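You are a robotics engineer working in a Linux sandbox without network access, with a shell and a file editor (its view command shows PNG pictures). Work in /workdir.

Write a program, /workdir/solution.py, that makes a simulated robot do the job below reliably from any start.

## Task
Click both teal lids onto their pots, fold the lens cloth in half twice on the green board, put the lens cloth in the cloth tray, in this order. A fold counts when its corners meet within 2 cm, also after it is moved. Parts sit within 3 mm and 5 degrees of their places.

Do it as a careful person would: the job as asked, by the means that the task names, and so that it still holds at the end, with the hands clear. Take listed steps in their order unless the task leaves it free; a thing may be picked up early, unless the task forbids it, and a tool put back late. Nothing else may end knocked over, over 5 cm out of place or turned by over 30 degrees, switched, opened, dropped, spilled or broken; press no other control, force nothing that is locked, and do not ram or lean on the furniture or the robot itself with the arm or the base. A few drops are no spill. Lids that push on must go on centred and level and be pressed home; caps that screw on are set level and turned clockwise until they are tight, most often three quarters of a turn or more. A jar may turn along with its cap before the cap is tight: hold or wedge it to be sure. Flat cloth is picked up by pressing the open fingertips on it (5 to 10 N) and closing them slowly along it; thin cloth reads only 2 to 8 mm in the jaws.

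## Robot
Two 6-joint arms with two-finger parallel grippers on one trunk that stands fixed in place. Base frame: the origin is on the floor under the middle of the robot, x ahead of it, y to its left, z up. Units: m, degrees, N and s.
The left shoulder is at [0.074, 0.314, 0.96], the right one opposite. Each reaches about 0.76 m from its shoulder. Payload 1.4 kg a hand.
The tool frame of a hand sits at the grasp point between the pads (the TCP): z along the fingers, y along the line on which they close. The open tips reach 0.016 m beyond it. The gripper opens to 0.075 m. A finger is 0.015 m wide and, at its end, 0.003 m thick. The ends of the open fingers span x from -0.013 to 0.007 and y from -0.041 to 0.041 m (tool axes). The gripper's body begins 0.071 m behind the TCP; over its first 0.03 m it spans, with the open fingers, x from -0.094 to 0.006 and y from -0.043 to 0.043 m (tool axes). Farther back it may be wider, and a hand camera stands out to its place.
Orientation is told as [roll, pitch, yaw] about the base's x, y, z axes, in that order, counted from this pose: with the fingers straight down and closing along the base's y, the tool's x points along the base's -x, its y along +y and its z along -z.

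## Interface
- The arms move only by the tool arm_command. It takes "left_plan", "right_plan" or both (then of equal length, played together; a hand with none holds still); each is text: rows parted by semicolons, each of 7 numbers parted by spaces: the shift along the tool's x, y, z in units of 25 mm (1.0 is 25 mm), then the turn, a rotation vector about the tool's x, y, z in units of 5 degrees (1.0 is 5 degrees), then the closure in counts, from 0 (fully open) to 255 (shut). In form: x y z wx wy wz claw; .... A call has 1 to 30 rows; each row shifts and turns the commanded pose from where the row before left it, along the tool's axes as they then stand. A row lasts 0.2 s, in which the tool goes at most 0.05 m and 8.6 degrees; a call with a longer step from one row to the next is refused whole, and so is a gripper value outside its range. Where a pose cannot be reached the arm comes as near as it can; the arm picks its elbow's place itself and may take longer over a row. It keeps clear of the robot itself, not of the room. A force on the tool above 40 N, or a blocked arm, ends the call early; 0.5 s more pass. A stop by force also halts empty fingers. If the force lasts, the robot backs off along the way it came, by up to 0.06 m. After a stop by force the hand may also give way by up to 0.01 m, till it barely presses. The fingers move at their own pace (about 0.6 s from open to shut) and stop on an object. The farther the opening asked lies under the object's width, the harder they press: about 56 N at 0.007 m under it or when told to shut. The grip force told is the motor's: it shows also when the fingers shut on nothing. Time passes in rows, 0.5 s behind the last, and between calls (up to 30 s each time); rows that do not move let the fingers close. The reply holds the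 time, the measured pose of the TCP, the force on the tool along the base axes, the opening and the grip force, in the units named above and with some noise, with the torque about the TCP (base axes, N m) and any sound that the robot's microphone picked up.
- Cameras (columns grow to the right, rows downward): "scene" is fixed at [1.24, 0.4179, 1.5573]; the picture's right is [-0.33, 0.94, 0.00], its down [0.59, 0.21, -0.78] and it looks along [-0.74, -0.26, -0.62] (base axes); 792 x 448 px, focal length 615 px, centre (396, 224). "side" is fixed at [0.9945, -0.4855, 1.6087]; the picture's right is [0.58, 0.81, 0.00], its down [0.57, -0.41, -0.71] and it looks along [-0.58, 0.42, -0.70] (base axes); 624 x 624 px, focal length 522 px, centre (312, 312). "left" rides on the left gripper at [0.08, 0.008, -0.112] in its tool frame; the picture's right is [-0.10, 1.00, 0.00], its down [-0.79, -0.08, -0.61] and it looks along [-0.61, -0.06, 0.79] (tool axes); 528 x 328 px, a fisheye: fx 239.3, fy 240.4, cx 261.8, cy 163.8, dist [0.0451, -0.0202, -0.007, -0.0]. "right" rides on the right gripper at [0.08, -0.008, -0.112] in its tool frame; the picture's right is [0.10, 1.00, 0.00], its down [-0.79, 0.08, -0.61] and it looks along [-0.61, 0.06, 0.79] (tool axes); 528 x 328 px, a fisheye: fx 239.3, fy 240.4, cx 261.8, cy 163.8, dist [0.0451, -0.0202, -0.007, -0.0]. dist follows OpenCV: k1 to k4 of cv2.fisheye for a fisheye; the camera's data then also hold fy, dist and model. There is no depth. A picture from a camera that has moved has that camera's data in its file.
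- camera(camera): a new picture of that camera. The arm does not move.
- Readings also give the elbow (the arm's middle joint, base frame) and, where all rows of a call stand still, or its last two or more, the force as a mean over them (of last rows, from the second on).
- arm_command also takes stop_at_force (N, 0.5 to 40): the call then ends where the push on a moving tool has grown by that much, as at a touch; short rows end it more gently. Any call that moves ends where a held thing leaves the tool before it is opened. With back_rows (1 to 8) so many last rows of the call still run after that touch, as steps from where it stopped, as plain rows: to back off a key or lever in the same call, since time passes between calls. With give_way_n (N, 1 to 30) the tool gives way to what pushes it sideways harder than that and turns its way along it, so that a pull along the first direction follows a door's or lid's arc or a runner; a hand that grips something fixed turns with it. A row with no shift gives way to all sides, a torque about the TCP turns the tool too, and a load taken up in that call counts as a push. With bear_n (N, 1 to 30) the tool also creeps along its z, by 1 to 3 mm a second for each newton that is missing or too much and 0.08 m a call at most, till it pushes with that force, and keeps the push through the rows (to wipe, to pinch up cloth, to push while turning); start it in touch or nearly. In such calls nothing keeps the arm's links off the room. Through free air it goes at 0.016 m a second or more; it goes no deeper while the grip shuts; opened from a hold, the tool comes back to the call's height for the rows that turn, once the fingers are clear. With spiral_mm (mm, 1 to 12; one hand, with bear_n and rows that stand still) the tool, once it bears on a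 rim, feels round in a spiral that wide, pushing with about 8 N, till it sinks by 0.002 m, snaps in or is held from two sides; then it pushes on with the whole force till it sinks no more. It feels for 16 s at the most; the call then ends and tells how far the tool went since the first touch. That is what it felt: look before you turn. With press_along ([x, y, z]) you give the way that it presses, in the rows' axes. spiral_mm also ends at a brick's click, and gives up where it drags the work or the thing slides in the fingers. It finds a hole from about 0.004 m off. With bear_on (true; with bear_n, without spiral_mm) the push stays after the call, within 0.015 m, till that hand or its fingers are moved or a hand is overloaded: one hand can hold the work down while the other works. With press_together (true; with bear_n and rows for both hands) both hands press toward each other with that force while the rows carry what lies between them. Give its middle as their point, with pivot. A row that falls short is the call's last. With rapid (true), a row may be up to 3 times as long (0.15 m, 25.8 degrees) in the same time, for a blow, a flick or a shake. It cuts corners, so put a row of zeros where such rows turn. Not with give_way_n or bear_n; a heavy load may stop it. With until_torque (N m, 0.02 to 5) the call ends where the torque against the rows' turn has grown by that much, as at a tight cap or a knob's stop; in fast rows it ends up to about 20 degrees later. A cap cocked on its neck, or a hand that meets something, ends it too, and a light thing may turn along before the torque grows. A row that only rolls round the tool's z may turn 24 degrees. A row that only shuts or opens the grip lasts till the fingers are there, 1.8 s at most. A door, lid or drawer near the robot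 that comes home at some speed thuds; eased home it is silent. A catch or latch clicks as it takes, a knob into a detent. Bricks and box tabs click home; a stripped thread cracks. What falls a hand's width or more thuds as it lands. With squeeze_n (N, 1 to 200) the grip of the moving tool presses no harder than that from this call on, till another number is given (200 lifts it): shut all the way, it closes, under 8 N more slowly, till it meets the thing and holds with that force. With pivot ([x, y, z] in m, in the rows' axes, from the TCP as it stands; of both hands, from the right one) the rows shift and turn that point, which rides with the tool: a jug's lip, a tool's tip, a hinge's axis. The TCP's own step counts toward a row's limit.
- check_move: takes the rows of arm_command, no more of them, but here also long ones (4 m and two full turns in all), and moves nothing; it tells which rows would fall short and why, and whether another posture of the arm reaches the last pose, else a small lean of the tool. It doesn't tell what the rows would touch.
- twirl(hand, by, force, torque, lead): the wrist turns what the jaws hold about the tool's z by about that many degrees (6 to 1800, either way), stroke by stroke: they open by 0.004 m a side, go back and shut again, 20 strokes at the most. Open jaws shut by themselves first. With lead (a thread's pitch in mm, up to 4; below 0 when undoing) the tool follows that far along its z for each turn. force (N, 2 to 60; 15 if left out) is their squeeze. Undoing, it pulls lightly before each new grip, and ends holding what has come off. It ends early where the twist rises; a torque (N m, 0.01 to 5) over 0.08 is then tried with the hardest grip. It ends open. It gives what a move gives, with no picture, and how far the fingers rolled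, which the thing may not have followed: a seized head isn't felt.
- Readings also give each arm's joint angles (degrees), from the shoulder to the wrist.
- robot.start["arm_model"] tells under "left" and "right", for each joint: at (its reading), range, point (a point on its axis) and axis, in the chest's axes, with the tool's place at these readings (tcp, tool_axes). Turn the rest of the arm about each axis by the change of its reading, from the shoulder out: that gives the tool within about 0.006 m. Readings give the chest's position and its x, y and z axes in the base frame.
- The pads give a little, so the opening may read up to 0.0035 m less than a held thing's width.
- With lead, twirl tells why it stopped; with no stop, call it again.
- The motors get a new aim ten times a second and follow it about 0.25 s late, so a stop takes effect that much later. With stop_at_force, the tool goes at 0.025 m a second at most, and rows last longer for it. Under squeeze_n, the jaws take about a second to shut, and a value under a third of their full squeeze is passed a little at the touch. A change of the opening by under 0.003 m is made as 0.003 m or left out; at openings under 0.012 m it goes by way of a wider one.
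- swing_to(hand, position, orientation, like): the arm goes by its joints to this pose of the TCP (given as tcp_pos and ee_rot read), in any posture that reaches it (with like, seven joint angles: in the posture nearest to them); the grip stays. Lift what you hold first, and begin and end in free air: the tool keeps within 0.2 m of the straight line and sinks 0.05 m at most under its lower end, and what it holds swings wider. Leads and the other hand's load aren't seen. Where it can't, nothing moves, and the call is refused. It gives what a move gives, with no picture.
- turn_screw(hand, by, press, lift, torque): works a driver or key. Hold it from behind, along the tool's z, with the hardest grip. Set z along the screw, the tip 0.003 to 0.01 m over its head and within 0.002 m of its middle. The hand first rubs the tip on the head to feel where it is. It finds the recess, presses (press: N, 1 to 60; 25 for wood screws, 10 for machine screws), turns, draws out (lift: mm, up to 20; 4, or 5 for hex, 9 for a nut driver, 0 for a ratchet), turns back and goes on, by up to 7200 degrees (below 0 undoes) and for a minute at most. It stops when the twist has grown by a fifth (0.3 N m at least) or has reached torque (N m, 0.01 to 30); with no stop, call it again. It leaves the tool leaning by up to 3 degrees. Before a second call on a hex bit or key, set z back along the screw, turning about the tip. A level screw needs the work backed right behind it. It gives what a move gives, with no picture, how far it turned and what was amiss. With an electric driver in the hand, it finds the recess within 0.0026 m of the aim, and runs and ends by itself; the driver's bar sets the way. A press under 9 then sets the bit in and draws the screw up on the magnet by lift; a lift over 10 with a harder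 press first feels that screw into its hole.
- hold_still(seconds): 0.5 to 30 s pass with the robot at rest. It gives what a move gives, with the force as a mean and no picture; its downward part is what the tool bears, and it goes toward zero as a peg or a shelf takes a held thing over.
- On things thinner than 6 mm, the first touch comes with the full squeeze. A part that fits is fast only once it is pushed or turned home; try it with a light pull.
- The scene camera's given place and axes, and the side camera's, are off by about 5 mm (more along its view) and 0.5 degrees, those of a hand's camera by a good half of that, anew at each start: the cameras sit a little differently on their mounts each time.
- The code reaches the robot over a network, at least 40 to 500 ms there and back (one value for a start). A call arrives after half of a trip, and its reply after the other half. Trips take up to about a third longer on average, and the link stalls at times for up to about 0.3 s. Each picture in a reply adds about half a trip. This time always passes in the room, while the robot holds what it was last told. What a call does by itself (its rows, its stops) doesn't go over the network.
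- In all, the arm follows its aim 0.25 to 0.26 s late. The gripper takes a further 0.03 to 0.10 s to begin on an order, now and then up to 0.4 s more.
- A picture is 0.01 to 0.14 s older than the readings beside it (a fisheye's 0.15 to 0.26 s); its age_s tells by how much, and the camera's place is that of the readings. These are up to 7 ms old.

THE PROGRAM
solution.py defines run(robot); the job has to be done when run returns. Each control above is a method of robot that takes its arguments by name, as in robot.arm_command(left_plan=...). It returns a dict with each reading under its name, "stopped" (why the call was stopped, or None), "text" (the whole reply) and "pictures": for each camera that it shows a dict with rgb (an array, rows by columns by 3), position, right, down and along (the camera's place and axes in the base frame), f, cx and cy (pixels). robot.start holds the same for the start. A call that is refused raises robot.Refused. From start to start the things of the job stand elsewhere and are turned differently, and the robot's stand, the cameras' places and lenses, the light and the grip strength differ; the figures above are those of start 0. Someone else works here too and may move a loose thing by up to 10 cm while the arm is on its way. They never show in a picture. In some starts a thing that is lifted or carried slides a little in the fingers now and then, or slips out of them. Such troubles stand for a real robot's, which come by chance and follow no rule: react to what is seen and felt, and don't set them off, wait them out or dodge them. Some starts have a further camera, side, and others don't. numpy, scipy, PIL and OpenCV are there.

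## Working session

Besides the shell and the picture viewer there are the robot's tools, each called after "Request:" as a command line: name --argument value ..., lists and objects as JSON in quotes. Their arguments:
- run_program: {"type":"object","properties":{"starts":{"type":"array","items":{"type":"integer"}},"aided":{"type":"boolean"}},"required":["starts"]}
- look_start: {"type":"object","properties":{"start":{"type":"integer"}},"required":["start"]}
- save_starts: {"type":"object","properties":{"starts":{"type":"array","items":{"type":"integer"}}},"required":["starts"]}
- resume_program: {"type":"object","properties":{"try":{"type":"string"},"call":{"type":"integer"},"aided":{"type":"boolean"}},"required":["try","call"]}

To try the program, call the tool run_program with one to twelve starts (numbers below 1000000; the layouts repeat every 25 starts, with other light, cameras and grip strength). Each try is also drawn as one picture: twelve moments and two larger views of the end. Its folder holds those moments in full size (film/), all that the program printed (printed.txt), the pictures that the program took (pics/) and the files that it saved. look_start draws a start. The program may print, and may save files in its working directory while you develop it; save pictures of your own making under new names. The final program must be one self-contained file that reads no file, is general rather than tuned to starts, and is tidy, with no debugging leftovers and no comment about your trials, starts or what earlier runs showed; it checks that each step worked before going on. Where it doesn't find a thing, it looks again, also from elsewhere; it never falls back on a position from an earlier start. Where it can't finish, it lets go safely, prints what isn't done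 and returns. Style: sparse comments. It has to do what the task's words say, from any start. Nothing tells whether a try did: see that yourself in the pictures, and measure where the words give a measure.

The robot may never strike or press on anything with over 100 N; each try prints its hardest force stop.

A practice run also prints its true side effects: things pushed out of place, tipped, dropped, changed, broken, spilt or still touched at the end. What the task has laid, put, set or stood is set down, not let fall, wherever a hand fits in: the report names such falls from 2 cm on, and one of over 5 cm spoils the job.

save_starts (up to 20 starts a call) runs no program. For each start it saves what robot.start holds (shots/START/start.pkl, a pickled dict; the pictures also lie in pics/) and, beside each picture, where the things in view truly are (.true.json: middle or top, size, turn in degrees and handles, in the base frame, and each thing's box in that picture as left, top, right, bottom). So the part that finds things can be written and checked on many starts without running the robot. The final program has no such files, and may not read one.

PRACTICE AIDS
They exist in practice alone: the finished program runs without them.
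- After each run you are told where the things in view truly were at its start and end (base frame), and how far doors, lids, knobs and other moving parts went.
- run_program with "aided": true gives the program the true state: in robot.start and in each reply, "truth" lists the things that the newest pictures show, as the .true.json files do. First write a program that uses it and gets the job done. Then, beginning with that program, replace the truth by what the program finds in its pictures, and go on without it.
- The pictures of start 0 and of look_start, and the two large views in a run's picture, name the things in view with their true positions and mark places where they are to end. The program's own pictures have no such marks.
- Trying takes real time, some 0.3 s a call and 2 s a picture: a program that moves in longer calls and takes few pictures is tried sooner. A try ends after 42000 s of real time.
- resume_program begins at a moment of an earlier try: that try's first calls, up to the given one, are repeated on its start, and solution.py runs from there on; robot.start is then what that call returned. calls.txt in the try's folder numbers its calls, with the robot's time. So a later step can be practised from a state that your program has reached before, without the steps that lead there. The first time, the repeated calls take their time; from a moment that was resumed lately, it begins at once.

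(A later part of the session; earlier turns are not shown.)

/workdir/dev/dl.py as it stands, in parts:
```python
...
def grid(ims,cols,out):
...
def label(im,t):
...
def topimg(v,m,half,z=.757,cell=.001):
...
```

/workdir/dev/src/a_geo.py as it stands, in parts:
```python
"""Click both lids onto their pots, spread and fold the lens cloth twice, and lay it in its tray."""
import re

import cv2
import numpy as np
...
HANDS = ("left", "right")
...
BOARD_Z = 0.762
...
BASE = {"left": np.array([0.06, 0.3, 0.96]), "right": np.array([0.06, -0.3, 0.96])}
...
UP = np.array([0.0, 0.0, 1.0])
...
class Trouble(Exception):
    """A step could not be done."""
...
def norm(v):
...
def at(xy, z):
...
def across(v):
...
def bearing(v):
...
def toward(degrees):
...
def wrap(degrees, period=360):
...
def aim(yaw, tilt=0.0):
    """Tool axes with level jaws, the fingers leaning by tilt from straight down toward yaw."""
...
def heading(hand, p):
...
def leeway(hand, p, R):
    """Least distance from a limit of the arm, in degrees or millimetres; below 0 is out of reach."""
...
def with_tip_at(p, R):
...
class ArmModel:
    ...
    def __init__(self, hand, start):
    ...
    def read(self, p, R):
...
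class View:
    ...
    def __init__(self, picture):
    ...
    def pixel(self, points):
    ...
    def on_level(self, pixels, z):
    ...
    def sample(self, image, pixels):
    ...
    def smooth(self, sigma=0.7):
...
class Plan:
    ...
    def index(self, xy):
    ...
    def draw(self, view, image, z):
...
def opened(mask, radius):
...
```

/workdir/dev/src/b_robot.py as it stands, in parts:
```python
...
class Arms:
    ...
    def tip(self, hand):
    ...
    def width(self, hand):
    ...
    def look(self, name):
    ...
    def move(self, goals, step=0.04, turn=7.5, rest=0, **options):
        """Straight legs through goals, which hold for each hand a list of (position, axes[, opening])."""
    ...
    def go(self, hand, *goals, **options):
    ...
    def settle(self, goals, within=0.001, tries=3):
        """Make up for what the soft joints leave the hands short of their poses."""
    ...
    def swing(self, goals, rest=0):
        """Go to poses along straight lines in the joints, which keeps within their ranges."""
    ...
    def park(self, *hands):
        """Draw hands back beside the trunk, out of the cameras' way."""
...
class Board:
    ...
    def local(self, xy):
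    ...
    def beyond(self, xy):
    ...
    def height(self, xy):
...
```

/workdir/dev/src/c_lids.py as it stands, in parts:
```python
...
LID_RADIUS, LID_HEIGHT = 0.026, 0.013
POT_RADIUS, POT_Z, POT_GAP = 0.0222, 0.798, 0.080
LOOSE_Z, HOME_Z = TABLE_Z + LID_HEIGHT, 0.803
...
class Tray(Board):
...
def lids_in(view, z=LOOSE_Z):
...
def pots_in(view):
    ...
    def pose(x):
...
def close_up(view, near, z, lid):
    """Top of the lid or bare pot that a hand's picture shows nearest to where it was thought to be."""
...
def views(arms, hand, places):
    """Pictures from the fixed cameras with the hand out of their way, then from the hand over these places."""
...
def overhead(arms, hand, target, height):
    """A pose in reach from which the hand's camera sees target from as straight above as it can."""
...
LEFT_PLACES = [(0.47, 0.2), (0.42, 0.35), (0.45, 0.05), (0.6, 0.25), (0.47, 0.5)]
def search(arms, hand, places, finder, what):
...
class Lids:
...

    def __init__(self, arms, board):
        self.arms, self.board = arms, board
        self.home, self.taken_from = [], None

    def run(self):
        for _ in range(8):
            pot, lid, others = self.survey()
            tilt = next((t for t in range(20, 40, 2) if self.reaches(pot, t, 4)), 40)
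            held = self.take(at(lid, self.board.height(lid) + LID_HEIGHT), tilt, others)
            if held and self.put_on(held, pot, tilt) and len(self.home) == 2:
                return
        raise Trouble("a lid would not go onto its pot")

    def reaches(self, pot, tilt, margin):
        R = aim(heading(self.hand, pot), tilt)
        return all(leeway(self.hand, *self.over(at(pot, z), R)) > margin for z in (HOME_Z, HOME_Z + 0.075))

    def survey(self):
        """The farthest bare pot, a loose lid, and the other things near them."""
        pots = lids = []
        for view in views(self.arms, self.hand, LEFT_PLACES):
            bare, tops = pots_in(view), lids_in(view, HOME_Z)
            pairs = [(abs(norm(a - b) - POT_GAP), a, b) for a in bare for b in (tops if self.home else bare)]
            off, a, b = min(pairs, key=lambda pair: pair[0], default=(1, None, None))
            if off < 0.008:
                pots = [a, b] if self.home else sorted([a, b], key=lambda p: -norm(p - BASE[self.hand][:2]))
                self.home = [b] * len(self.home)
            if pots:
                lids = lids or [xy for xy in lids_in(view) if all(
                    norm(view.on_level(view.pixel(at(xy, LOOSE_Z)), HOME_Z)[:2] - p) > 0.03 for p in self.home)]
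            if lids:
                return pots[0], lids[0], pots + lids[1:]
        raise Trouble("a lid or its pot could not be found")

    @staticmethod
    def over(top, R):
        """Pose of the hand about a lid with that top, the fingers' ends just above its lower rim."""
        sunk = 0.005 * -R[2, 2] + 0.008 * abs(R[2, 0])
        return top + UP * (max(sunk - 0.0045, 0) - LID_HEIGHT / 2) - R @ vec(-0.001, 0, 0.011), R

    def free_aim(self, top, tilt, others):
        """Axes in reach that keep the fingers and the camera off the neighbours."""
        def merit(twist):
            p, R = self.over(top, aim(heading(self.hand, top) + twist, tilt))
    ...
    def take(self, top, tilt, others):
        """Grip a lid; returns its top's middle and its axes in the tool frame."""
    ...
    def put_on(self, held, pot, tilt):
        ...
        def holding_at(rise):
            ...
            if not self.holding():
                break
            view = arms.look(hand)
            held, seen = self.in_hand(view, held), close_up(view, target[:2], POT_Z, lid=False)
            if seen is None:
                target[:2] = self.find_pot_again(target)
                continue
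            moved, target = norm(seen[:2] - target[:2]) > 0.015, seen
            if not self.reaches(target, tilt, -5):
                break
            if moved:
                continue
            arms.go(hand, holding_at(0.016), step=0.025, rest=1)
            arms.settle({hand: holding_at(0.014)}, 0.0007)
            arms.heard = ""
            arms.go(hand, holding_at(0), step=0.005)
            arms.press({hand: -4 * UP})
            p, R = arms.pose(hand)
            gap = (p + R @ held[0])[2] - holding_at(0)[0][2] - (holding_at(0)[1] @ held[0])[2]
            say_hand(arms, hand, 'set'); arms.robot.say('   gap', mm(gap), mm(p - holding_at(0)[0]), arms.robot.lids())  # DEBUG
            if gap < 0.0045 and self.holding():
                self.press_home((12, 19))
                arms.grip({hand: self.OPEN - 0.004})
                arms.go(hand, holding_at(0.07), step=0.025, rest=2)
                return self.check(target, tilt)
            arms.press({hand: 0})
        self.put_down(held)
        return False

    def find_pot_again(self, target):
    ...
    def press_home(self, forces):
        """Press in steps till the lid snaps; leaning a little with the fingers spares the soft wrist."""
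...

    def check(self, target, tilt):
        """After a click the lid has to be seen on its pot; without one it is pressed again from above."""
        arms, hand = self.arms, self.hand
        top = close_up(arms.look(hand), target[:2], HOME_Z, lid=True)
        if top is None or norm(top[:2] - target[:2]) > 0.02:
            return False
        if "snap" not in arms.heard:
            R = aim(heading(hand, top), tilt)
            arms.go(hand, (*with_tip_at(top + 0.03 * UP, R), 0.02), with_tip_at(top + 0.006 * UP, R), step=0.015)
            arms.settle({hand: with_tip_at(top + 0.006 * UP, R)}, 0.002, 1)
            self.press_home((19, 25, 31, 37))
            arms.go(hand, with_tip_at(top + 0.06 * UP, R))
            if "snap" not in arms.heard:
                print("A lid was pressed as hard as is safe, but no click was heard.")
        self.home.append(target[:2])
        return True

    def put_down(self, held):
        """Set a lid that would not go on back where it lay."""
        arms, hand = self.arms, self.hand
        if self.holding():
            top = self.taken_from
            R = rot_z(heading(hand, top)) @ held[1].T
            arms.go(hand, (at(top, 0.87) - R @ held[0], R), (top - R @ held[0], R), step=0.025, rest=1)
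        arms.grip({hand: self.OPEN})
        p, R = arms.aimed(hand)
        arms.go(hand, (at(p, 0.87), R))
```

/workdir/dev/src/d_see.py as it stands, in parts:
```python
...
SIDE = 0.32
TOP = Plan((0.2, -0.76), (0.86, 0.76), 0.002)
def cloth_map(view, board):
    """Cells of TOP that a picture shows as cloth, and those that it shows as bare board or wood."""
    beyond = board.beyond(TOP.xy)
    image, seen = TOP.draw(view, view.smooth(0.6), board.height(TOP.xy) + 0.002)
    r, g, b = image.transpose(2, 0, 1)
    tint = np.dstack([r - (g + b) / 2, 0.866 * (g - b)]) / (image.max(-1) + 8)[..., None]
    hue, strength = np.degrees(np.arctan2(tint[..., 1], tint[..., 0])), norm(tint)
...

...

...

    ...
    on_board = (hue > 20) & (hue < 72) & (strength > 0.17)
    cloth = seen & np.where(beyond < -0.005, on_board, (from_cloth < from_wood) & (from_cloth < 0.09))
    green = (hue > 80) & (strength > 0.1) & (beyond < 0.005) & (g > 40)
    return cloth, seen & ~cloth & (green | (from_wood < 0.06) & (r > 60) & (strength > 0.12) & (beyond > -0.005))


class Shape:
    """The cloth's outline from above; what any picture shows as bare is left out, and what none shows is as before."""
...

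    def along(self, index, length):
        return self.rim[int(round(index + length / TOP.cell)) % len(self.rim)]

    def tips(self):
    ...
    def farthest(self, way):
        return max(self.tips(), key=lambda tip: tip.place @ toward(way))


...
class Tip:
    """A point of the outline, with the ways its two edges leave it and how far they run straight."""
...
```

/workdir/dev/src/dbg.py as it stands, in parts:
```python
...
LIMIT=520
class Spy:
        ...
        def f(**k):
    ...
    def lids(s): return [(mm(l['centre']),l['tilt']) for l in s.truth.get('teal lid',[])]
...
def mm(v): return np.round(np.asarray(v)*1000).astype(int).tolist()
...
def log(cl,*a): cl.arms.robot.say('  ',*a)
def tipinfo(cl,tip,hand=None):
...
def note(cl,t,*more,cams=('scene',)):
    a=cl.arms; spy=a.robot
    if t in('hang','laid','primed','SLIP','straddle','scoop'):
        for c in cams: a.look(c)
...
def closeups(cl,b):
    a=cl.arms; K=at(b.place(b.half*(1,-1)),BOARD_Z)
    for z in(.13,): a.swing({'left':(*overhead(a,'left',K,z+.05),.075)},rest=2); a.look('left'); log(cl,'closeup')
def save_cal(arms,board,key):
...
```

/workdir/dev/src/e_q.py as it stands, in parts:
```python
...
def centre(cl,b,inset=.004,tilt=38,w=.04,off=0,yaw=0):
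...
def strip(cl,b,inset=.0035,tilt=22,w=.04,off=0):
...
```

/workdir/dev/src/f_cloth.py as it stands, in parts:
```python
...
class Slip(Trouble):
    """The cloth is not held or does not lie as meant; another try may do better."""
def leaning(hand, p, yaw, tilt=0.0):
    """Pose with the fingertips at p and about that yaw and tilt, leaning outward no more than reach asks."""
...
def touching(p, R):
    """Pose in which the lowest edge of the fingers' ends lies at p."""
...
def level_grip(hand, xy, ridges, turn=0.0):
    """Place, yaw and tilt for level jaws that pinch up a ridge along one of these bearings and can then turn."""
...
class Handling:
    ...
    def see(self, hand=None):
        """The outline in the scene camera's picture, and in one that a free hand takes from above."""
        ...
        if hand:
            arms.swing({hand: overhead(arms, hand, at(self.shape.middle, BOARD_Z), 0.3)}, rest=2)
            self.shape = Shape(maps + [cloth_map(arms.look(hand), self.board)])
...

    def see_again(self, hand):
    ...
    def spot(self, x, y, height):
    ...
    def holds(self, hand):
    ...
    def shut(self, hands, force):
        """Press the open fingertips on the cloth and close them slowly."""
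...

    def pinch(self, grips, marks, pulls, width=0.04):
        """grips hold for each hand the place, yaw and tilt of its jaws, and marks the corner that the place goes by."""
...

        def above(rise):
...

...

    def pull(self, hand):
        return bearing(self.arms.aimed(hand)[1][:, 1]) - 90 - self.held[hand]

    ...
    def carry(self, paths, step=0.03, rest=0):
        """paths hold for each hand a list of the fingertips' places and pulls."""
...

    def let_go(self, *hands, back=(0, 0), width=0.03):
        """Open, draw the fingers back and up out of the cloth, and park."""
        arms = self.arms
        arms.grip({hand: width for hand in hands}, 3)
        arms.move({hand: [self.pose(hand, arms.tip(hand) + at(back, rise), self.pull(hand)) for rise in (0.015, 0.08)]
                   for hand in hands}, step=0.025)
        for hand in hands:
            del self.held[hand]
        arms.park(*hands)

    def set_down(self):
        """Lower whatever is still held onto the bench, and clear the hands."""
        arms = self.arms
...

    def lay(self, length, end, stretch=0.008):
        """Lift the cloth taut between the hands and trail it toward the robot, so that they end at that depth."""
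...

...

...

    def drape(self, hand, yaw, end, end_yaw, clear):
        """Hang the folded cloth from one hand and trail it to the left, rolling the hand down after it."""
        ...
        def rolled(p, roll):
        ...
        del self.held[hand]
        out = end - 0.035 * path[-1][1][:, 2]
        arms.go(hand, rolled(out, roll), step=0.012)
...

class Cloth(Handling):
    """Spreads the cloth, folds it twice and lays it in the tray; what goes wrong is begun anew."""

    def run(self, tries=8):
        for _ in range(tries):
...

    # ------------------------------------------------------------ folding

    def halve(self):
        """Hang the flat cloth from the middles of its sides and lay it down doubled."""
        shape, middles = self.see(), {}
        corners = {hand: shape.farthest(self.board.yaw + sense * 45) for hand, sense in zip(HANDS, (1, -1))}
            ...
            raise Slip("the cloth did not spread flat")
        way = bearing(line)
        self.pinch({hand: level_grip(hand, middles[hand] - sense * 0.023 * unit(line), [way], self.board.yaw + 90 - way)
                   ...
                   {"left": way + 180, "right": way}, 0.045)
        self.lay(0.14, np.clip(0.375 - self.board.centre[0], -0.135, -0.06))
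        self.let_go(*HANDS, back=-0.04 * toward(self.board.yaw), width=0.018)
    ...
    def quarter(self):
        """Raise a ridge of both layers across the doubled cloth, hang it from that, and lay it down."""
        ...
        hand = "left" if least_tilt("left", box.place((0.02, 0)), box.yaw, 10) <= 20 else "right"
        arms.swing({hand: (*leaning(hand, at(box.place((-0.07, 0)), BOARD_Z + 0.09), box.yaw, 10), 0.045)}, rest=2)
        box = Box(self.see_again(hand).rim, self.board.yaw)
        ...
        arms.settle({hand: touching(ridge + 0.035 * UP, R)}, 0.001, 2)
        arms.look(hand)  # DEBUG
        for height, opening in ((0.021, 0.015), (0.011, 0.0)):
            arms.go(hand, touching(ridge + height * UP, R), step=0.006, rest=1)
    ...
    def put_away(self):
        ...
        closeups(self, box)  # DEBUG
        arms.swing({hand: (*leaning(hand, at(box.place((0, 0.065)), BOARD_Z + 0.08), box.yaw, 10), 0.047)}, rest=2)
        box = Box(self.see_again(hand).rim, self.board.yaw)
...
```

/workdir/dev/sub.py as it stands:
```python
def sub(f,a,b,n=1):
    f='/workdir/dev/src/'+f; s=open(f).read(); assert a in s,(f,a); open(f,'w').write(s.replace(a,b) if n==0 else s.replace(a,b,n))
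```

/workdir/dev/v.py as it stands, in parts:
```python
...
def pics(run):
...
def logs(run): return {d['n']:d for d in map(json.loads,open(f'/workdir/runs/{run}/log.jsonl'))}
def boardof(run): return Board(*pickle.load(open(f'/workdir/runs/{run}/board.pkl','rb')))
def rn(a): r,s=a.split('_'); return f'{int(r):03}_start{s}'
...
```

View /workdir/dev/s1.png

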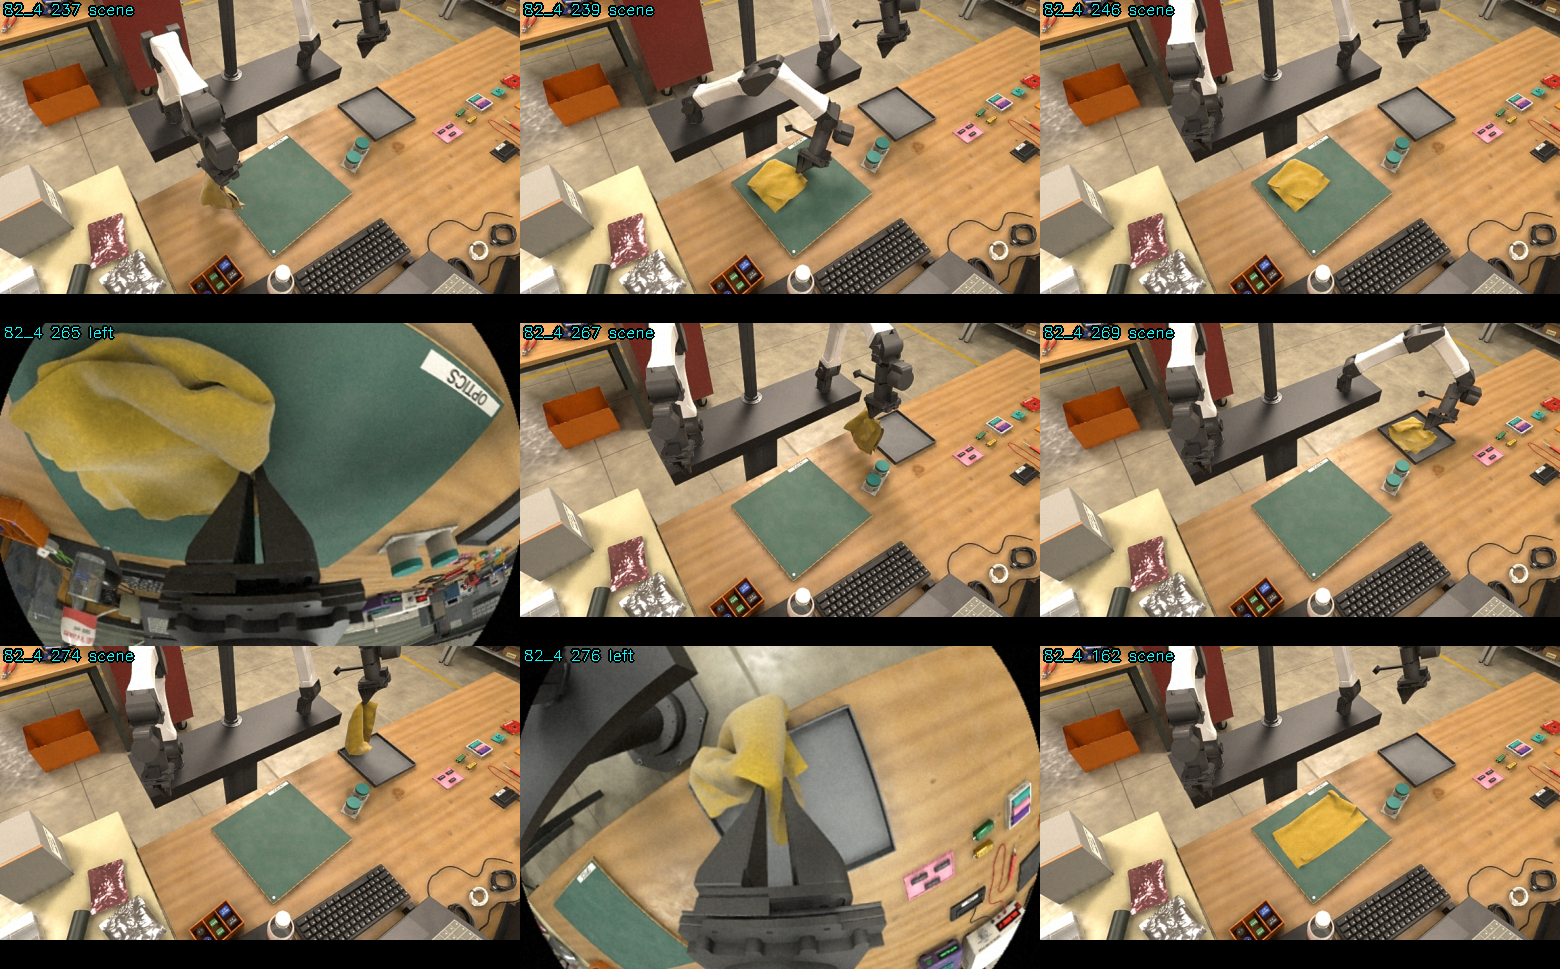

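```bash
cd /workdir/dev; cat > t30.py <<'E'
exec(open('v.py').read().split("if __name__")[0])
for run in sorted(os.path.basename(g) for g in glob.glob('../runs/082_*')):
    L=logs(run); B=boardof(run); F=[];C=[];G=[]
    for n,c,v in pics(run):
        if c not in HANDS or n<70: continue
        w=[L[k][c+'_width'] for k in range(n,0,-1) if c+'_width' in L[k]][0]; im=v.smooth(.6); p,R=v.tool
        pts=np.array([(x,s*(w/2+.003+(-z)*.1),z) for s in(1,-1) for z in np.arange(-.05,-.005,.003) for x in (-.005,0)])
        px=v.pixel(p+pts@R.T); f=np.stack([v.sample(im[...,k],px) for k in range(3)],-1)
        cl,bare=cloth_map(v,B); top,_=TOP.draw(v,im,.764); y=top[opened(cl&(top[...,0]>110)&(B.beyond(TOP.xy)<0),5)]
        if len(y)<500: continue
        g=top[opened(bare&(B.beyond(TOP.xy)<0)&(top[...,1]>top[...,0]*1.15),2)]
        m=np.median(y[:,0]); sat=lambda a:(a.max(-1)-a.min(-1))/(a.max(-1)+8)
        F.append((np.quantile(f[:,0],.9)/m,np.quantile(sat(f),.9),np.quantile((f[:,1]-f[:,0])/(f[:,1]+8),.9))); C.append((m,np.quantile(y[:,0],.01)/m,np.quantile(sat(y),.01))); 
        if len(g): G.append((np.quantile(g[:,1],.02)/m,np.quantile((g[:,1]-g[:,0])/(g[:,1]+8),.05)))
    if F: print(run,'finger bright,sat,green',np.round(np.median(F,0),2),'cloth',np.round(np.median(C,0),2),np.round(np.min(C,0),2),'green',np.round(np.median(G,0),2))
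E
python3 t30.py
```

```text
082_start0 finger bright,sat,green [ 0.29  0.31 -0.04] cloth [195.64   0.65   0.3 ] [160.5    0.62   0.27] green [0.5  0.17]
082_start10 finger bright,sat,green [ 0.3   0.31 -0.02] cloth [244.35   0.63   0.28] [183.09   0.55   0.26] green [0.53 0.17]
082_start12 finger bright,sat,green [0.3  0.19 0.01] cloth [179.87   0.7    0.27] [166.94   0.65   0.22] green [0.54 0.19]
082_start15 finger bright,sat,green [ 0.36  0.25 -0.05] cloth [208.37   0.62   0.29] [194.53   0.56   0.23] green [0.5  0.16]
082_start17 finger bright,sat,green [ 0.32  0.27 -0.01] cloth [223.59   0.58   0.29] [199.04   0.55   0.2 ] green [0.52 0.18]
082_start2 finger bright,sat,green [ 0.3   0.18 -0.01] cloth [195.3    0.64   0.2 ] [193.5    0.61   0.2 ] green [0.6  0.19]
082_start20 finger bright,sat,green [0.35 0.24 0.01] cloth [197.48   0.63   0.28] [181.04   0.61   0.26] green [0.52 0.18]
082_start21 finger bright,sat,green [ 0.26  0.21 -0.  ] cloth [204.47   0.62   0.2 ] [164.94   0.59   0.19] green [0.6 0.2]
082_start24 finger bright,sat,green [ 0.25  0.24 -0.03] cloth [164.07   0.69   0.2 ] [145.66   0.64   0.18] green [0.66 0.19]
082_start3 finger bright,sat,green [0.29 0.13 0.03] cloth [176.67   0.71   0.26] [158.84   0.65   0.18] green [0.43 0.19]
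082_start4 finger bright,sat,green [0.33 0.17 0.02] cloth [163.26   0.7    0.29] [148.93   0.65   0.2 ] green [0.44 0.19]
082_start7 finger bright,sat,green [ 0.33  0.28 -0.05] cloth [203.46   0.62   0.34] [191.74   0.58   0.27] green [0.56 0.17]
```

```bash
cd /workdir/dev; cut -c1-170 ../runs/082_start24/notes.txt | tail -32; python3 - <<'E'
import json,glob,numpy as np
for f in sorted(glob.glob('/workdir/runs/0[4-8]*/log.jsonl')):
    prev={}
    for l in open(f):
        try: d=json.loads(l)
        except: break
        cur={}
        for t in d.get('truth',[]): cur.setdefault(t['name'],[]).append(t['centre'])
        for k in ('green board','cloth tray','lens pad holder'):
            if k in cur and k in prev and np.linalg.norm(np.subtract(cur[k][0][:2],prev[k][0][:2]))>.008: print(f.split('/')[3],d['n'],k,prev[k][0],cur[k][0])
        prev.update(cur)
E
```

```text
[87] t113 set left tip [628, 106, 806] F [-1.5, 0.6, 4.3] w 0.0506 
[87] t113    gap 6 [1, -1, 6] [([449, 153, 756], 0), ([604, 121, 805], 0)]
[90] t116    in hand [-3, 0, 13] [-2, 1, 12] [-0.2 -0.  -0. ] 0.79 1
[93] t118    in hand [-2, 1, 12] [-2, 0, 13] [-0.2  0.2  0. ] 0.82 1
[96] t120    in hand [-2, 0, 13] [-3, 0, 13] [-0.  -0.6 -0. ] 0.83 1
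[108] t138 at lid left tip [462, 52, 760] F [-3.9, 1.4, 2.8] w 0.0674 
[108] t138    off [0, 1, 2]
[112] t143    in hand [-1, 0, 11] [-3, 0, 13] [-0.5 -1.6 -0. ] 0.8 1
[115] t145    in hand [-3, 0, 13] [-4, 0, 14] [-0.2 -0.1 -0. ] 0.85 1
[121] t152 set left tip [626, 110, 806] F [-1.8, 0.1, 4.9] w 0.0506 
[121] t152    gap 6 [2, 1, 5] [([449, 153, 756], 0), ([603, 122, 805], 1)]
[124] t155    in hand [-4, 0, 14] [-4, 0, 13] [-0.1 -0.1  0. ] 0.85 1
[127] t157    in hand [-4, 0, 13] [-3, 0, 13] [-0.1  0.5  0. ] 0.74 1
[130] t159    in hand [-3, 0, 13] [-3, 0, 13] [-0.  -0.5 -0. ] 0.8 1
[136] t166 set left tip [558, 57, 801] F [0.0, 0.1, 5.2] w 0.0506 
[136] t166    gap 1 [1, -1, 1] [([449, 153, 756], 0), ([537, 70, 798], 1)]
[137] t168 press 12  left tip [557, 56, 800] F [-2.33, 1.86, 11.56] w 0.0506 
[138] t170 press 19 snap left tip [556, 56, 798] F [-3.86, 2.48, 19.6] w 0.0506 
[150] t186 at lid left tip [473, 140, 759] F [-1.7, 0.2, 2.8] w 0.0674 
[150] t186    off [0, 0, 2]
[154] t191    in hand [-1, 0, 11] [-2, 0, 12] [-0.2 -0.6  0. ] 0.77 1
[157] t193    in hand [-2, 0, 12] [-2, 0, 12] [-0.6 -0.1 -0. ] 0.8 1
[163] t200 set left tip [627, 106, 807] F [-1.3, 1.1, 4.0] w 0.0509 
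[163] t200    gap 7 [0, -1, 7] [([602, 121, 805], 1), ([537, 71, 797], 0)]
[166] t203    in hand [-2, 0, 12] [-2, 0, 12] [-0.1 -0.1 -0. ] 0.85 1
[172] t210 set left tip [624, 105, 806] F [1.4, -0.1, 3.8] w 0.0509 
[172] t210    gap 6 [1, -2, 6] [([599, 119, 804], 2), ([537, 71, 797], 0)]
[175] t213    in hand [-2, 0, 12] [-1, 0, 11] [-0.1 -2.4 -0. ] 0.85 1
[181] t219 set left tip [627, 106, 800] F [2.8, -1.3, 3.3] w 0.0509 
[181] t219    gap 0 [1, 0, 0] [([601, 118, 798], 1), ([537, 71, 797], 0)]
[182] t221 press 12  left tip [626, 104, 798] F [-1.78, 1.25, 11.77] w 0.0509 
[183] t223 press 19 snap left tip [624, 104, 797] F [-3.7, 1.71, 18.56] w 0.0509 
```

```bash
cd /workdir/dev; cp src/f_cloth.py src/f_old3.py; cp src/c_lids.py src/c_old3.py; python3 - <<'E'
from sub import sub
# ---- lids
s=open('src/c_lids.py').read()
a=s.index('    def __init__(self, arms, board):\n        self.arms, self.board = arms, board\n        self.home'); b=s.index('    @staticmethod\n    def over')
s=s[:a]+'''    def __init__(self, arms, board):
        self.arms, self.board = arms, board
        self.set_on, self.pressed = 0, []
        self.holder = self.taken_from = None

    def run(self):
        for _ in range(12):
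            bare, covered, loose = self.survey()
            if len(covered) < len(self.pressed):
                self.pressed = [xy for xy in self.pressed if any(norm(xy - p) < 0.03 for p in covered)]
            if len(covered) > len(self.pressed):
                self.press_again(max(covered, key=lambda xy: sum(norm(xy - p) for p in self.pressed)))
            elif bare:
                tilt = self.tilt_for(bare[0])
                top = at(loose[0], self.board.height(loose[0]) + LID_HEIGHT)
                held = self.take(top, tilt, bare + covered + loose[1:])
                if held:
                    self.put_on(held, bare[0], tilt)
            else:
                return
        raise Trouble("a lid would not go onto its pot")

    def reaches(self, pot, tilt, margin):
        R = aim(heading(self.hand, pot), tilt)
        return all(leeway(self.hand, *self.over(at(pot, z), R)) > margin for z in (HOME_Z, HOME_Z + 0.075))

    def tilt_for(self, pot):
        return next((tilt for tilt in range(20, 40, 2) if self.reaches(pot, tilt, 4)), 40)

    def survey(self):
        """The bare pots, the farthest first, the covered pots and the loose lids."""
        def doubt(pair):
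            (a, lid_a), (b, lid_b) = pair
            moved = 0 if self.holder is None else norm((a + b) / 2 - self.holder)
            off = abs(norm(a - b) - POT_GAP)
            return off + moved + 0.02 * (lid_a + lid_b) + (off > 0.008) + (lid_a + lid_b > self.set_on)

        pots = None
        for view in views(self.arms, self.hand, LEFT_PLACES):
            tops = [(xy, False) for xy in pots_in(view)] + [(xy, True) for xy in lids_in(view, HOME_Z)]
            pots = min((pair for pair in combinations(tops, 2) if doubt(pair) < 0.2), key=doubt, default=pots)
            if pots:
                bare, covered = ([xy for xy, lid in pots if lid == wanted] for wanted in (False, True))
                loose = [xy for xy in lids_in(view) if all(
                    norm(view.on_level(view.pixel(at(xy, LOOSE_Z)), HOME_Z)[:2] - p) > 0.03 for p in covered)]
                if loose or not bare:
                    self.holder = np.mean(bare + covered, 0)
                    return sorted(bare, key=lambda xy: -norm(xy - BASE[self.hand][:2])), covered, loose
        raise Trouble("a lid or its pot could not be found")

'''+s[b:]
a=s.index('    def check(self, target, tilt):'); b=s.index('    def put_down')
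s=s[:a]+'''    def press_again(self, pot):
        """A lid that lies on its pot, but was not heard to click, is pressed from above."""
        arms, hand = self.arms, self.hand
        R = aim(heading(hand, pot), self.tilt_for(pot))
        arms.swing({hand: (*self.over(at(pot, HOME_Z + 0.075), R), self.OPEN)})
        top = close_up(arms.look(hand), pot, HOME_Z, lid=True)
        if top is None or norm(top[:2] - pot) > 0.03:
            return
        arms.heard = ""
        arms.go(hand, (*with_tip_at(top + 0.03 * UP, R), 0.02), with_tip_at(top + 0.006 * UP, R), step=0.015)
        arms.settle({hand: with_tip_at(top + 0.006 * UP, R)}, 0.002, 1)
        self.press_home((19, 25, 31, 37))
        arms.go(hand, with_tip_at(top + 0.06 * UP, R))
        if "snap" not in arms.heard:
            print("A lid was pressed as hard as is safe, but no click was heard.")
        self.pressed.append(pot)

'''+s[b:]
open('src/c_lids.py','w').write(s)
sub('c_lids.py','''                arms.go(hand, holding_at(0.07), step=0.025, rest=2)
                return self.check(target, tilt)
''','''                arms.go(hand, holding_at(0.07), step=0.025)
                self.set_on += 1
                self.pressed += [target[:2]] * ("snap" in arms.heard)
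                return
''')
sub('c_lids.py','''        self.put_down(held)
        return False
''','''        self.put_down(held)
''')
sub('c_lids.py',"if not self.reaches(target, tilt, -5):","if not self.reaches(target, tilt, -10):")
sub('a_geo.py','import re\n','import re\nfrom itertools import combinations\n')
# ---- seeing
sub('d_see.py','''    cloth = seen & np.where(beyond < -0.005, on_board, (from_cloth < from_wood) & (from_cloth < 0.09))
''','''    cloth = seen & np.where(beyond < -0.005, on_board, (from_cloth < from_wood) & (from_cloth < 0.09))
    cloth &= r > 0.4 * np.quantile(r[warm], 0.8)
''')
sub('d_see.py','''    def along(self''','''    def depth(self, xy):
        """How far within the outline these places lie."""
        contour = self.rim.astype(np.float32)
        return np.array([cv2.pointPolygonTest(contour, tuple(map(float, p)), True) for p in np.reshape(xy, (-1, 2))])

    def along(self''')
sub('d_see.py','''        return max(self.tips(), key=lambda tip: tip.place @ toward(way))''','''        """The tip that lies farthest along that bearing, or the outline's end where it is blunt."""
        end = Tip(self.rim, np.argmax(self.rim @ toward(way)))
        return max(self.tips() + [end], key=lambda tip: tip.place @ toward(way) - 0.02 * (tip is end))''')
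E
cat > t31.py <<'E'
exec(open('v.py').read().split("if __name__")[0])
ims=[]
for a in sys.argv[1:]:
    run,ns=a.split(':'); run=rn(run); B=boardof(run); P=pics(run); L=logs(run)
    for t in ns.split(','):
        n,c,v=[p for p in P if p[0]<=int(t)][-1]; sc=[p for p in P if p[0]<=int(t) and p[1]=='scene'][-1][2]
        S0=Shape([cloth_map(sc,B)]); S=Shape([cloth_map(v,B)],S0); im,px=topimg(v,S0.middle,.25,z=.764,cell=.5/380)
        cv2.polylines(im,[px(S0.rim)],True,(255,0,0),1); cv2.polylines(im,[px(S.rim)],True,(0,0,255),1)
        for t in S.tips(): cv2.circle(im,tuple(px(t.place).tolist()),2,(255,255,255),-1)
        ims.append(label(im,f'{run} {n}'))
grid(ims,min(4,len(ims)),'s1.png')
E
python3 t31.py 82_0:78,146,158 82_10:106 82_20:113,145 82_15:193 82_17:166
```

```text
(no output)
```

View /workdir/dev/s1.png

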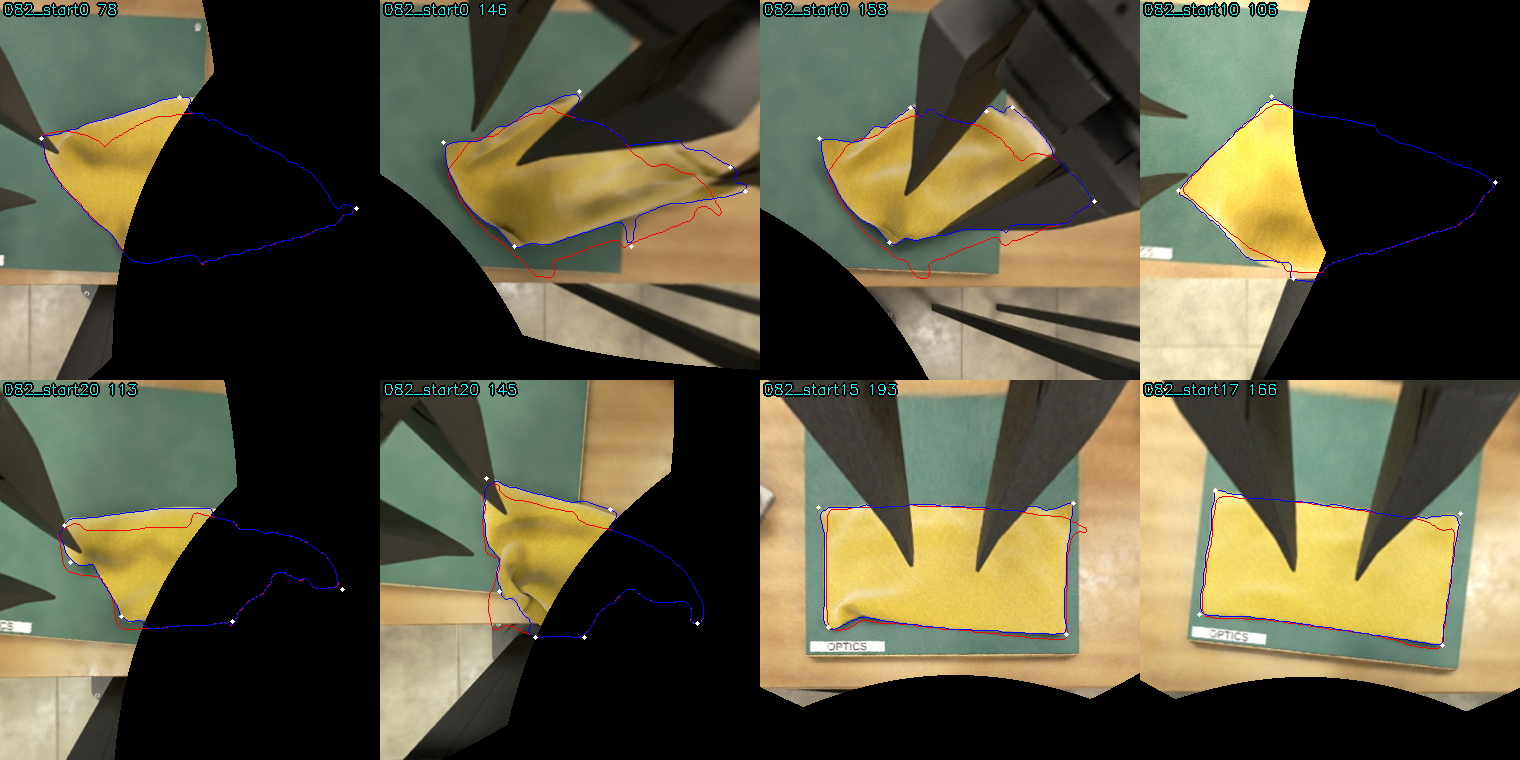

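```bash
cd /workdir/dev; python3 - <<'E'
from sub import sub
f='f_cloth.py'
s=open('src/'+f).read()
def block(s,a,b,new):
    i=s.index(a); j=s.index(b,i); return s[:i]+new+s[j:]
s=block(s,'    def pinch(self, grips','    def pull(self','''    def footing(self, shape, xy, yaw, width, margin):
        """The nearest place where both open fingertips come down on cloth and on one level, if there is one."""
        steps = np.mgrid[-8:9, -8:9].reshape(2, -1).T * 0.004
        for step in steps[np.argsort(norm(steps))]:
            toes = xy + step + np.outer((-1, 1), toward(yaw + 90)) * (width / 2 - 0.003)
            beyond = self.board.beyond(toes)
            if shape.depth(toes).min() > margin and (beyond.max() < -0.005 or beyond.min() > 0.008):
                return xy + step
        return None

    def pinch(self, grips, marks, pulls, width=0.04):
        """grips hold for each hand the place, yaw and tilt of its jaws, and marks the corner that the place goes by."""
        arms, places = self.arms, {}

        def above(rise):
            return {hand: touching(at(places[hand], self.board.height(places[hand]) + rise), aim(yaw, tilt))
                    for hand, (_, yaw, tilt) in grips.items()}

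        for force, margin in ((7, 0.002), (10, 0.006), (13, 0.012)):
            self.check(arms.swing({hand: (*leaning(hand, at(xy, BOARD_Z + 0.08), yaw, tilt), width)
                                   for hand, (xy, yaw, tilt) in grips.items()}))
            for hand, (xy, yaw, _) in grips.items():
                shape = self.see_again(hand)
                shift = min((tip.place - marks[hand] for tip in shape.tips()), key=norm, default=np.ones(2))
                places[hand] = self.footing(shape, xy + shift * (norm(shift) < 0.03), yaw, width, margin)
                if places[hand] is None or norm(shape.middle - self.shape.middle) > 0.04:
                    raise Slip("the cloth is not where it was")
            self.check(arms.move({hand: [pose] for hand, pose in above(0.018).items()}, step=0.03, rest=1))
            arms.settle(above(0.015), 0.0015, 2)
            arms.move({hand: [pose] for hand, pose in above(0.003).items()}, step=0.008)
            self.shut(grips, force)
            offs = {h: mm(arms.pose(h)[0] - above(0)[h][0]) for h in grips}  # DEBUG
            arms.move({hand: [pose] for hand, pose in above(0.025).items()}, step=0.012, rest=1)
            for h in grips: log(self, 'pinch', h[0], 'yaw', round(grips[h][1]), 'tilt', grips[h][2], 'shift', mm(places[h] - grips[h][0]), 'off', offs[h], 'w', arms.width(h))  # DEBUG
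            self.held.update({hand: yaw - pulls[hand] for hand, (_, yaw, _) in grips.items() if self.holds(hand)})
            grips = {hand: grip for hand, grip in grips.items() if hand not in self.held}
            if not grips:
                return
        raise Slip("the cloth would not be pinched up")

''')
s=block(s,'    def let_go(self','    def set_down','''    def let_go(self, *hands, back=(0, 0), width=0.03):
        """Open, draw the fingers back and up out of the cloth, and park."""
        arms = self.arms
        arms.grip({hand: width for hand in hands}, 3)
        arms.move({hand: [(*self.pose(hand, arms.tip(hand) + at(back, rise), self.pull(hand)), opening)
                          for rise, opening in ((0.015, width), (0.04, 0.045), (0.08, 0.045))]
                   for hand in hands}, step=0.025)
        for hand in hands:
            del self.held[hand]
        arms.park(*hands)

''')
s=block(s,'    def lay(self','    def drape','''    def lay(self, length, end, span):
        """Lift the cloth taut between hands that far apart, and trail it toward the robot till they are at that depth."""
        left, right = self.arms.tip("left"), self.arms.tip("right")
        middle, way, yaw = (left + right) / 2, bearing(left - right), self.board.yaw + 90
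        height = length + 0.03
        far = min(end + 1.3 * height, 0.17)

        def taut(path):
            return {hand: [(p + sense * at(toward(line), 0) * span / 2, line + 90 + 90 * sense) for p, line in path]
                    for hand, sense in (("left", 1), ("right", -1))}

        self.carry(taut([(middle + 0.25 * length * UP, way), (middle + 0.75 * length * UP, way + 0.3 * wrap(yaw - way)),
                         (self.spot((far + end) / 2, 0, height + 0.01), yaw), (self.spot(far, 0, height), yaw)]), rest=3)
        note(self, 'hung', 'span', mm(span), mm(self.span()), np.round(self.arms.force('left') - self.arms.force('right')))  # DEBUG
        self.carry(taut([(self.spot(far + (end - far) * t, 0, height + (0.01 - height) * t), yaw)
                         for t in (0.25, 0.5, 0.75, 1)]), rest=1)

    def span(self):
        return norm(self.arms.tip("left") - self.arms.tip("right"))

''')
s=block(s,'        out = end - 0.035 * path','class Cloth','''        back = -path[-1][1][:, 2]
        arms.go(hand, rolled(end + 0.02 * back, roll), (*rolled(end + 0.04 * back, roll), 0.03), step=0.01)
        arms.go(hand, (*rolled(end + 0.04 * back + 0.06 * UP, roll / 2), 0.045), step=0.02)
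        arms.park(hand)


''')
s=block(s,'    def run(self, tries','    # ------------------------------------------------------------ folding','''    def run(self, tries=12):
        for self.attempt in range(tries):
            try:
                self.spread()
                self.halve()
                self.quarter()
                self.put_away()
                if self.arms.robot.t < LIMIT: continue  # DEBUG
                return
            except Slip as slip:
                note(self, 'SLIP', slip)  # DEBUG
                self.set_down()
                if self.arms.robot.t > LIMIT: return  # DEBUG
        raise Trouble("the cloth would not fold neatly")

    # ------------------------------------------------------------ spreading

    def pinch_corner(self, hand, tip, pull, later):
        """A ridge along one of its edges leaves a corner smooth."""
        grip = level_grip(hand, tip.place + 0.033 * tip.inward, [bearing(way) for way in tip.ways], later - pull)
        self.pinch({hand: grip}, {hand: tip.place}, {hand: pull})

    def pinch_edge(self, tip):
        """Held a little way from a corner, the cloth will hang askew."""
        def grip_on(side):
            way, sense = tip.ways[side], 1 - 2 * side
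            place = tip.place + np.clip(tip.runs[side] - 0.01, 0.08, 0.1) * way + 0.024 * sense * across(way)
            merit = min(tip.runs[side], 0.14) - 5 * max(self.board.beyond(place) + 0.03, 0)
            return merit, place, bearing(way), sense

        _, place, way, sense = max(map(grip_on, (0, 1)), key=lambda grip: grip[0])
        pull = way + sense * 55
        self.pinch({"right": level_grip("right", place, [way + 90], 90 - pull)}, {"right": tip.place}, {"right": pull})

    def trail(self, length, taker):
        """Hang the cloth from the right hand and draw it over the board; returns the corner that trails."""
        arms, depth, way = self.arms, -0.055, self.board.yaw + 90
        first = np.clip(0.14 - 0.5 * self.board.centre[1], 0.14, 0.22 if taker == "left" else 0.17)
        for _ in range(3):
            here, pull, start = arms.tip("right"), self.pull("right"), self.spot(depth, first, length + 0.06)
            self.carry({"right": [(at(here + (start - here) * t, z), pull)
                                  for t, z in ((0, 0.88), (0.15, 1.05), (0.4, start[2]))]})
            self.check(arms.swing({"right": self.pose("right", start, way)}, rest=3))
            self.carry({"right": [(self.spot(depth, first - y * (length + 0.05), 0.02 + z * length), way) for y, z in (
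                (0, 1), (0.15, 0.88), (0.4, 0.7), (0.6, 0.48), (0.8, 0.25), (1, 0))]}, rest=1)
            tip = self.see().farthest(way)
            note(self, 'trail', tipinfo(self, tip, 'right'))  # DEBUG
            x = self.board.local(tip.place)[0]
            if x > -0.15 and norm(tip.place + 0.03 * tip.inward - BASE[taker][:2]) < 0.62:
                return tip
            depth = np.clip(depth - 0.7 * (x + 0.07), -0.15, 0.02)
        raise Slip("no corner came within reach")

    def first_tip(self, hand):
        """A square corner near the robot, if there is one; a new try may begin elsewhere."""
        def cost(tip):
            place = tip.place + 0.033 * tip.inward
            return (norm(tip.place) + max(abs(tip.angle - 90) - 15, 0) / 100 + self.chance.uniform(0, 0.2) * bool(self.attempt)
                    + 10 * max(-0.16 - self.board.local(place)[0], 0) * bool(self.attempt)
                    + 10 * max(norm(place - BASE[hand][:2]) - 0.58, 0) + sum(norm(place - pot) < 0.08 for pot in self.pots))

        return min(self.see(hand).tips() + [self.shape.farthest(180)], key=cost)

    def fetch(self):
        """Bring the cloth back from the left side of the bench."""
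        tip = self.first_tip("left")
        note(self, 'fetch', tipinfo(self, tip))  # DEBUG
        self.pinch_corner("left", tip, bearing(tip.inward), bearing(tip.inward))
        self.set_down()

    def far_corners(self):
        corners = [self.shape.farthest(self.board.yaw + sense * 45) for sense in (1, -1)]
        square = all(abs(tip.angle - 90) < 13 and min(tip.runs) > 0.17 for tip in corners)
        note(self, 'flat', 'area', round(self.shape.area / SIDE ** 2, 2), 'across', mm(norm(corners[0].place - corners[1].place)), *[tipinfo(self, t) for t in corners])  # DEBUG
        return corners if square and abs(norm(corners[0].place - corners[1].place) - SIDE) < 0.016 else None

    def spread(self):
        """Each hanging brings out a further corner, till the hands hold two that are neighbours."""
        arms = self.arms
        if self.board.local(self.see().middle)[1] > 0.15:
            self.fetch()
        tip = self.first_tip("right")
        note(self, 'first', tipinfo(self, tip))  # DEBUG
        for _ in range(3):
            self.pinch_corner("right", tip, bearing(tip.inward), 90)
            tip = self.trail(0.43, "right")
            self.let_go("right")
            if 65 < tip.angle < 112 and max(tip.runs) > 0.08:
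                break
        self.pinch_edge(tip)
        tip = self.trail(0.35, "left")
        if norm(tip.place - arms.tip("right")[:2]) < 0.27:
            raise Slip("the cloth hangs bunched")
        self.pinch_corner("left", tip, bearing(arms.tip("right")[:2] - tip.place), -90)
        self.lay(0.24, -0.17, self.span() + 0.015)
        self.let_go("right")
        tip = self.see().farthest(self.board.yaw)
        note(self, 'triangle', tipinfo(self, tip, 'left'))  # DEBUG
        self.pinch_corner("right", tip, bearing(arms.tip("left")[:2] - tip.place), 90)
        for _ in range(3):
            self.lay(0.29, -0.18, np.clip(0.285, self.span() + 0.005, self.span() + 0.035))
            self.see()
            if self.far_corners():
                break
        self.let_go(*HANDS)

''')
s=block(s,'        shape, middles = self.see(), {}','        way = bearing(line)','''        shape, corners, middles = self.see(), self.far_corners(), {}
        if not corners or shape.area < 0.7 * SIDE ** 2:
            raise Slip("the cloth did not spread flat")
        corners = dict(zip(HANDS, corners))
        for (hand, tip), sense in zip(corners.items(), (1, -1)):
            rim = [shape.along(tip.index, sense * length) for length in np.arange(0.1, 0.3, TOP.cell)]
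            middles[hand] = min(rim, key=lambda p: abs(norm(p - tip.place) - SIDE / 2))
        line = middles["left"] - middles["right"]
''')
open('src/'+f,'w').write(s)
sub(f,'np.clip(0.375 - self.board.centre[0], -0.135, -0.06))','np.clip(0.375 - self.board.centre[0], -0.135, -0.06), self.span() + 0.008)')
sub(f,'''    def __init__(self, arms, board):
        self.arms, self.board = arms, board
''','''    def __init__(self, arms, board, pots=()):
        self.arms, self.board, self.pots = arms, board, pots
        self.attempt, self.chance = 0, np.random.default_rng(0)
''')
sub(f,"overhead(arms, hand, at(self.shape.middle, BOARD_Z), 0.3)}, rest=2)","overhead(arms, hand, at(self.shape.middle, BOARD_Z), 0.3)})")
sub(f,"box.yaw, 10), 0.045)}, rest=2)","box.yaw, 10), 0.045)})")
sub(f,"box.yaw, 10), 0.047)}, rest=2)","box.yaw, 10), 0.047)})")
sub(f,"        arms.look(hand)  # DEBUG\n","")
sub('dbg.py',"if t in('hang','laid',","if t in('hung','hang','laid',")
sub('dbg.py',"""    for z in(.13,): a.swing({'left':(*overhead(a,'left',K,z+.05),.075)},rest=2); a.look('left'); log(cl,'closeup')""",
"""    try: a.swing({'left':(*overhead(a,'left',K,.18),.075)}); a.look('left'); log(cl,'closeup')
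    except Trouble: pass""")
E
grep -n "rest=2" src/c_lids.py; cat > st.py <<'E'
import sys,glob,re
for a in sys.argv[2:]:
  for f in sorted(glob.glob(f'/workdir/runs/{int(a):03}_start*/notes.txt'),key=lambda f:int(f.split('start')[1].split('/')[0].split('_')[0])):
    s=f.split('start')[1].split('/')[0]; L=open(f).read().splitlines()
    if sys.argv[1]=='-':
        out=[]
        for l in L:
            m=re.match(r'\[(\d+)\] t(\d+) +(\w+)(.*)',l)
            if not m: continue
            n,t,k,r=m.groups()
            if k=='lids': out.append(f'lids@{t}'+('' if len(re.findall(r'79[67]\], 0',r))==2 else '!!'))
            elif k=='calibrated' and 'False' in r: out.append('CAL!!')
            elif k=='SLIP': out.append(f'X[{n}]'+r.split('[[')[0].strip().replace('the cloth ','')[:22]+'|')
            elif k=='pinch': out.append('p' if float(r.split()[-1])>.0005 else 'm')
            elif k in('trail','triangle','flat','fetch'): out.append({'trail':'T','triangle':'^','flat':'F','fetch':'fetch'}[k])
            elif k=='half': p=re.search(r'pairs (\[.*?\]) (\[.*?\])',r); out.append('H%d'%max(sum(x*x for x in eval(q))**.5 for q in p.groups())+f'[{n}]')
            elif k in('quarter','tray'): out.append(k[0].upper()*(1+(k=='tray'))+re.search(r'GAP (\d+)',r)[1]+f'[{n}]'+'|'*(k=='tray'))
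        print(f'{s:>4}',re.sub(r'(?<=[pmT^F]) (?=[pmT^F]\b|[T^] )','',' '.join(out)),'t',L[-1].split()[1] if L else '')
    else:
        for l in L:
            if re.search(sys.argv[1],l): print(f'{int(a)}_{s}',l[:230])
E
python3 st.py - 82; ./x 'ld=Lids(arms,board); ld.run(); cl.pots=ld.pressed; arms.robot.say("lids",arms.robot.lids()); LIMIT=arms.robot.t+330; cl.run()'
```

```text
119:        arms.swing({hand: overhead(arms, hand, at(xy, TABLE_Z), 0.32)}, rest=2)
237:            arms.swing({hand: (*self.over(top + 0.08 * UP, R), self.OPEN)}, rest=2)
288:            arms.go(hand, holding_at(0.075), step=0.03, rest=2)
331:            stopped = arms.press({hand: force * along}, pace=2, rest=2)
   0 lids@73 pT X[79]is not where it was| m X[98]is not where it was| pTmpT X[147]is not where it was| X[159]is not where it was| t t272
   2  t t196
   3 lids@132 pTmmm X[133]would not be pinched u| pTmpTT X[186]hangs bunched| t t343
   4 lids@78 pTpTmp^pFpp H57[162] Q47[248] TT84[276]| t t402
   7 lids@106 pTTTmmm X[140]would not be pinched u| pTpTp^ X[197]is out of reach| t t338
  10 lids@112 pT X[107]is not where it was| pT X[133]is not where it was| pTpTp^pF X[203]did not spread flat| t t348
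  12 lids@119 pTmpTp^pF X[161]did not spread flat| pTT X[193]is not where it was| t t358
  15 lids@102 pTTT X[101]no corner came within | pTpTp^pFpp H16[191] X[194]the first fold is unev| t t351
  17 lids@93 pTmmpTp^pFpp H7[164] X[167]the first fold is unev| t t320
  20 lids@118 pT X[114]is not where it was| pTT X[146]is not where it was| X[156]is not where it was| X[166]is not where it was| X[176]is not where it was| X[186]is not where it was| X[196]is not where it was| X[206]is not where it was| t t314
  21  t t138
  24  t t223
built
```

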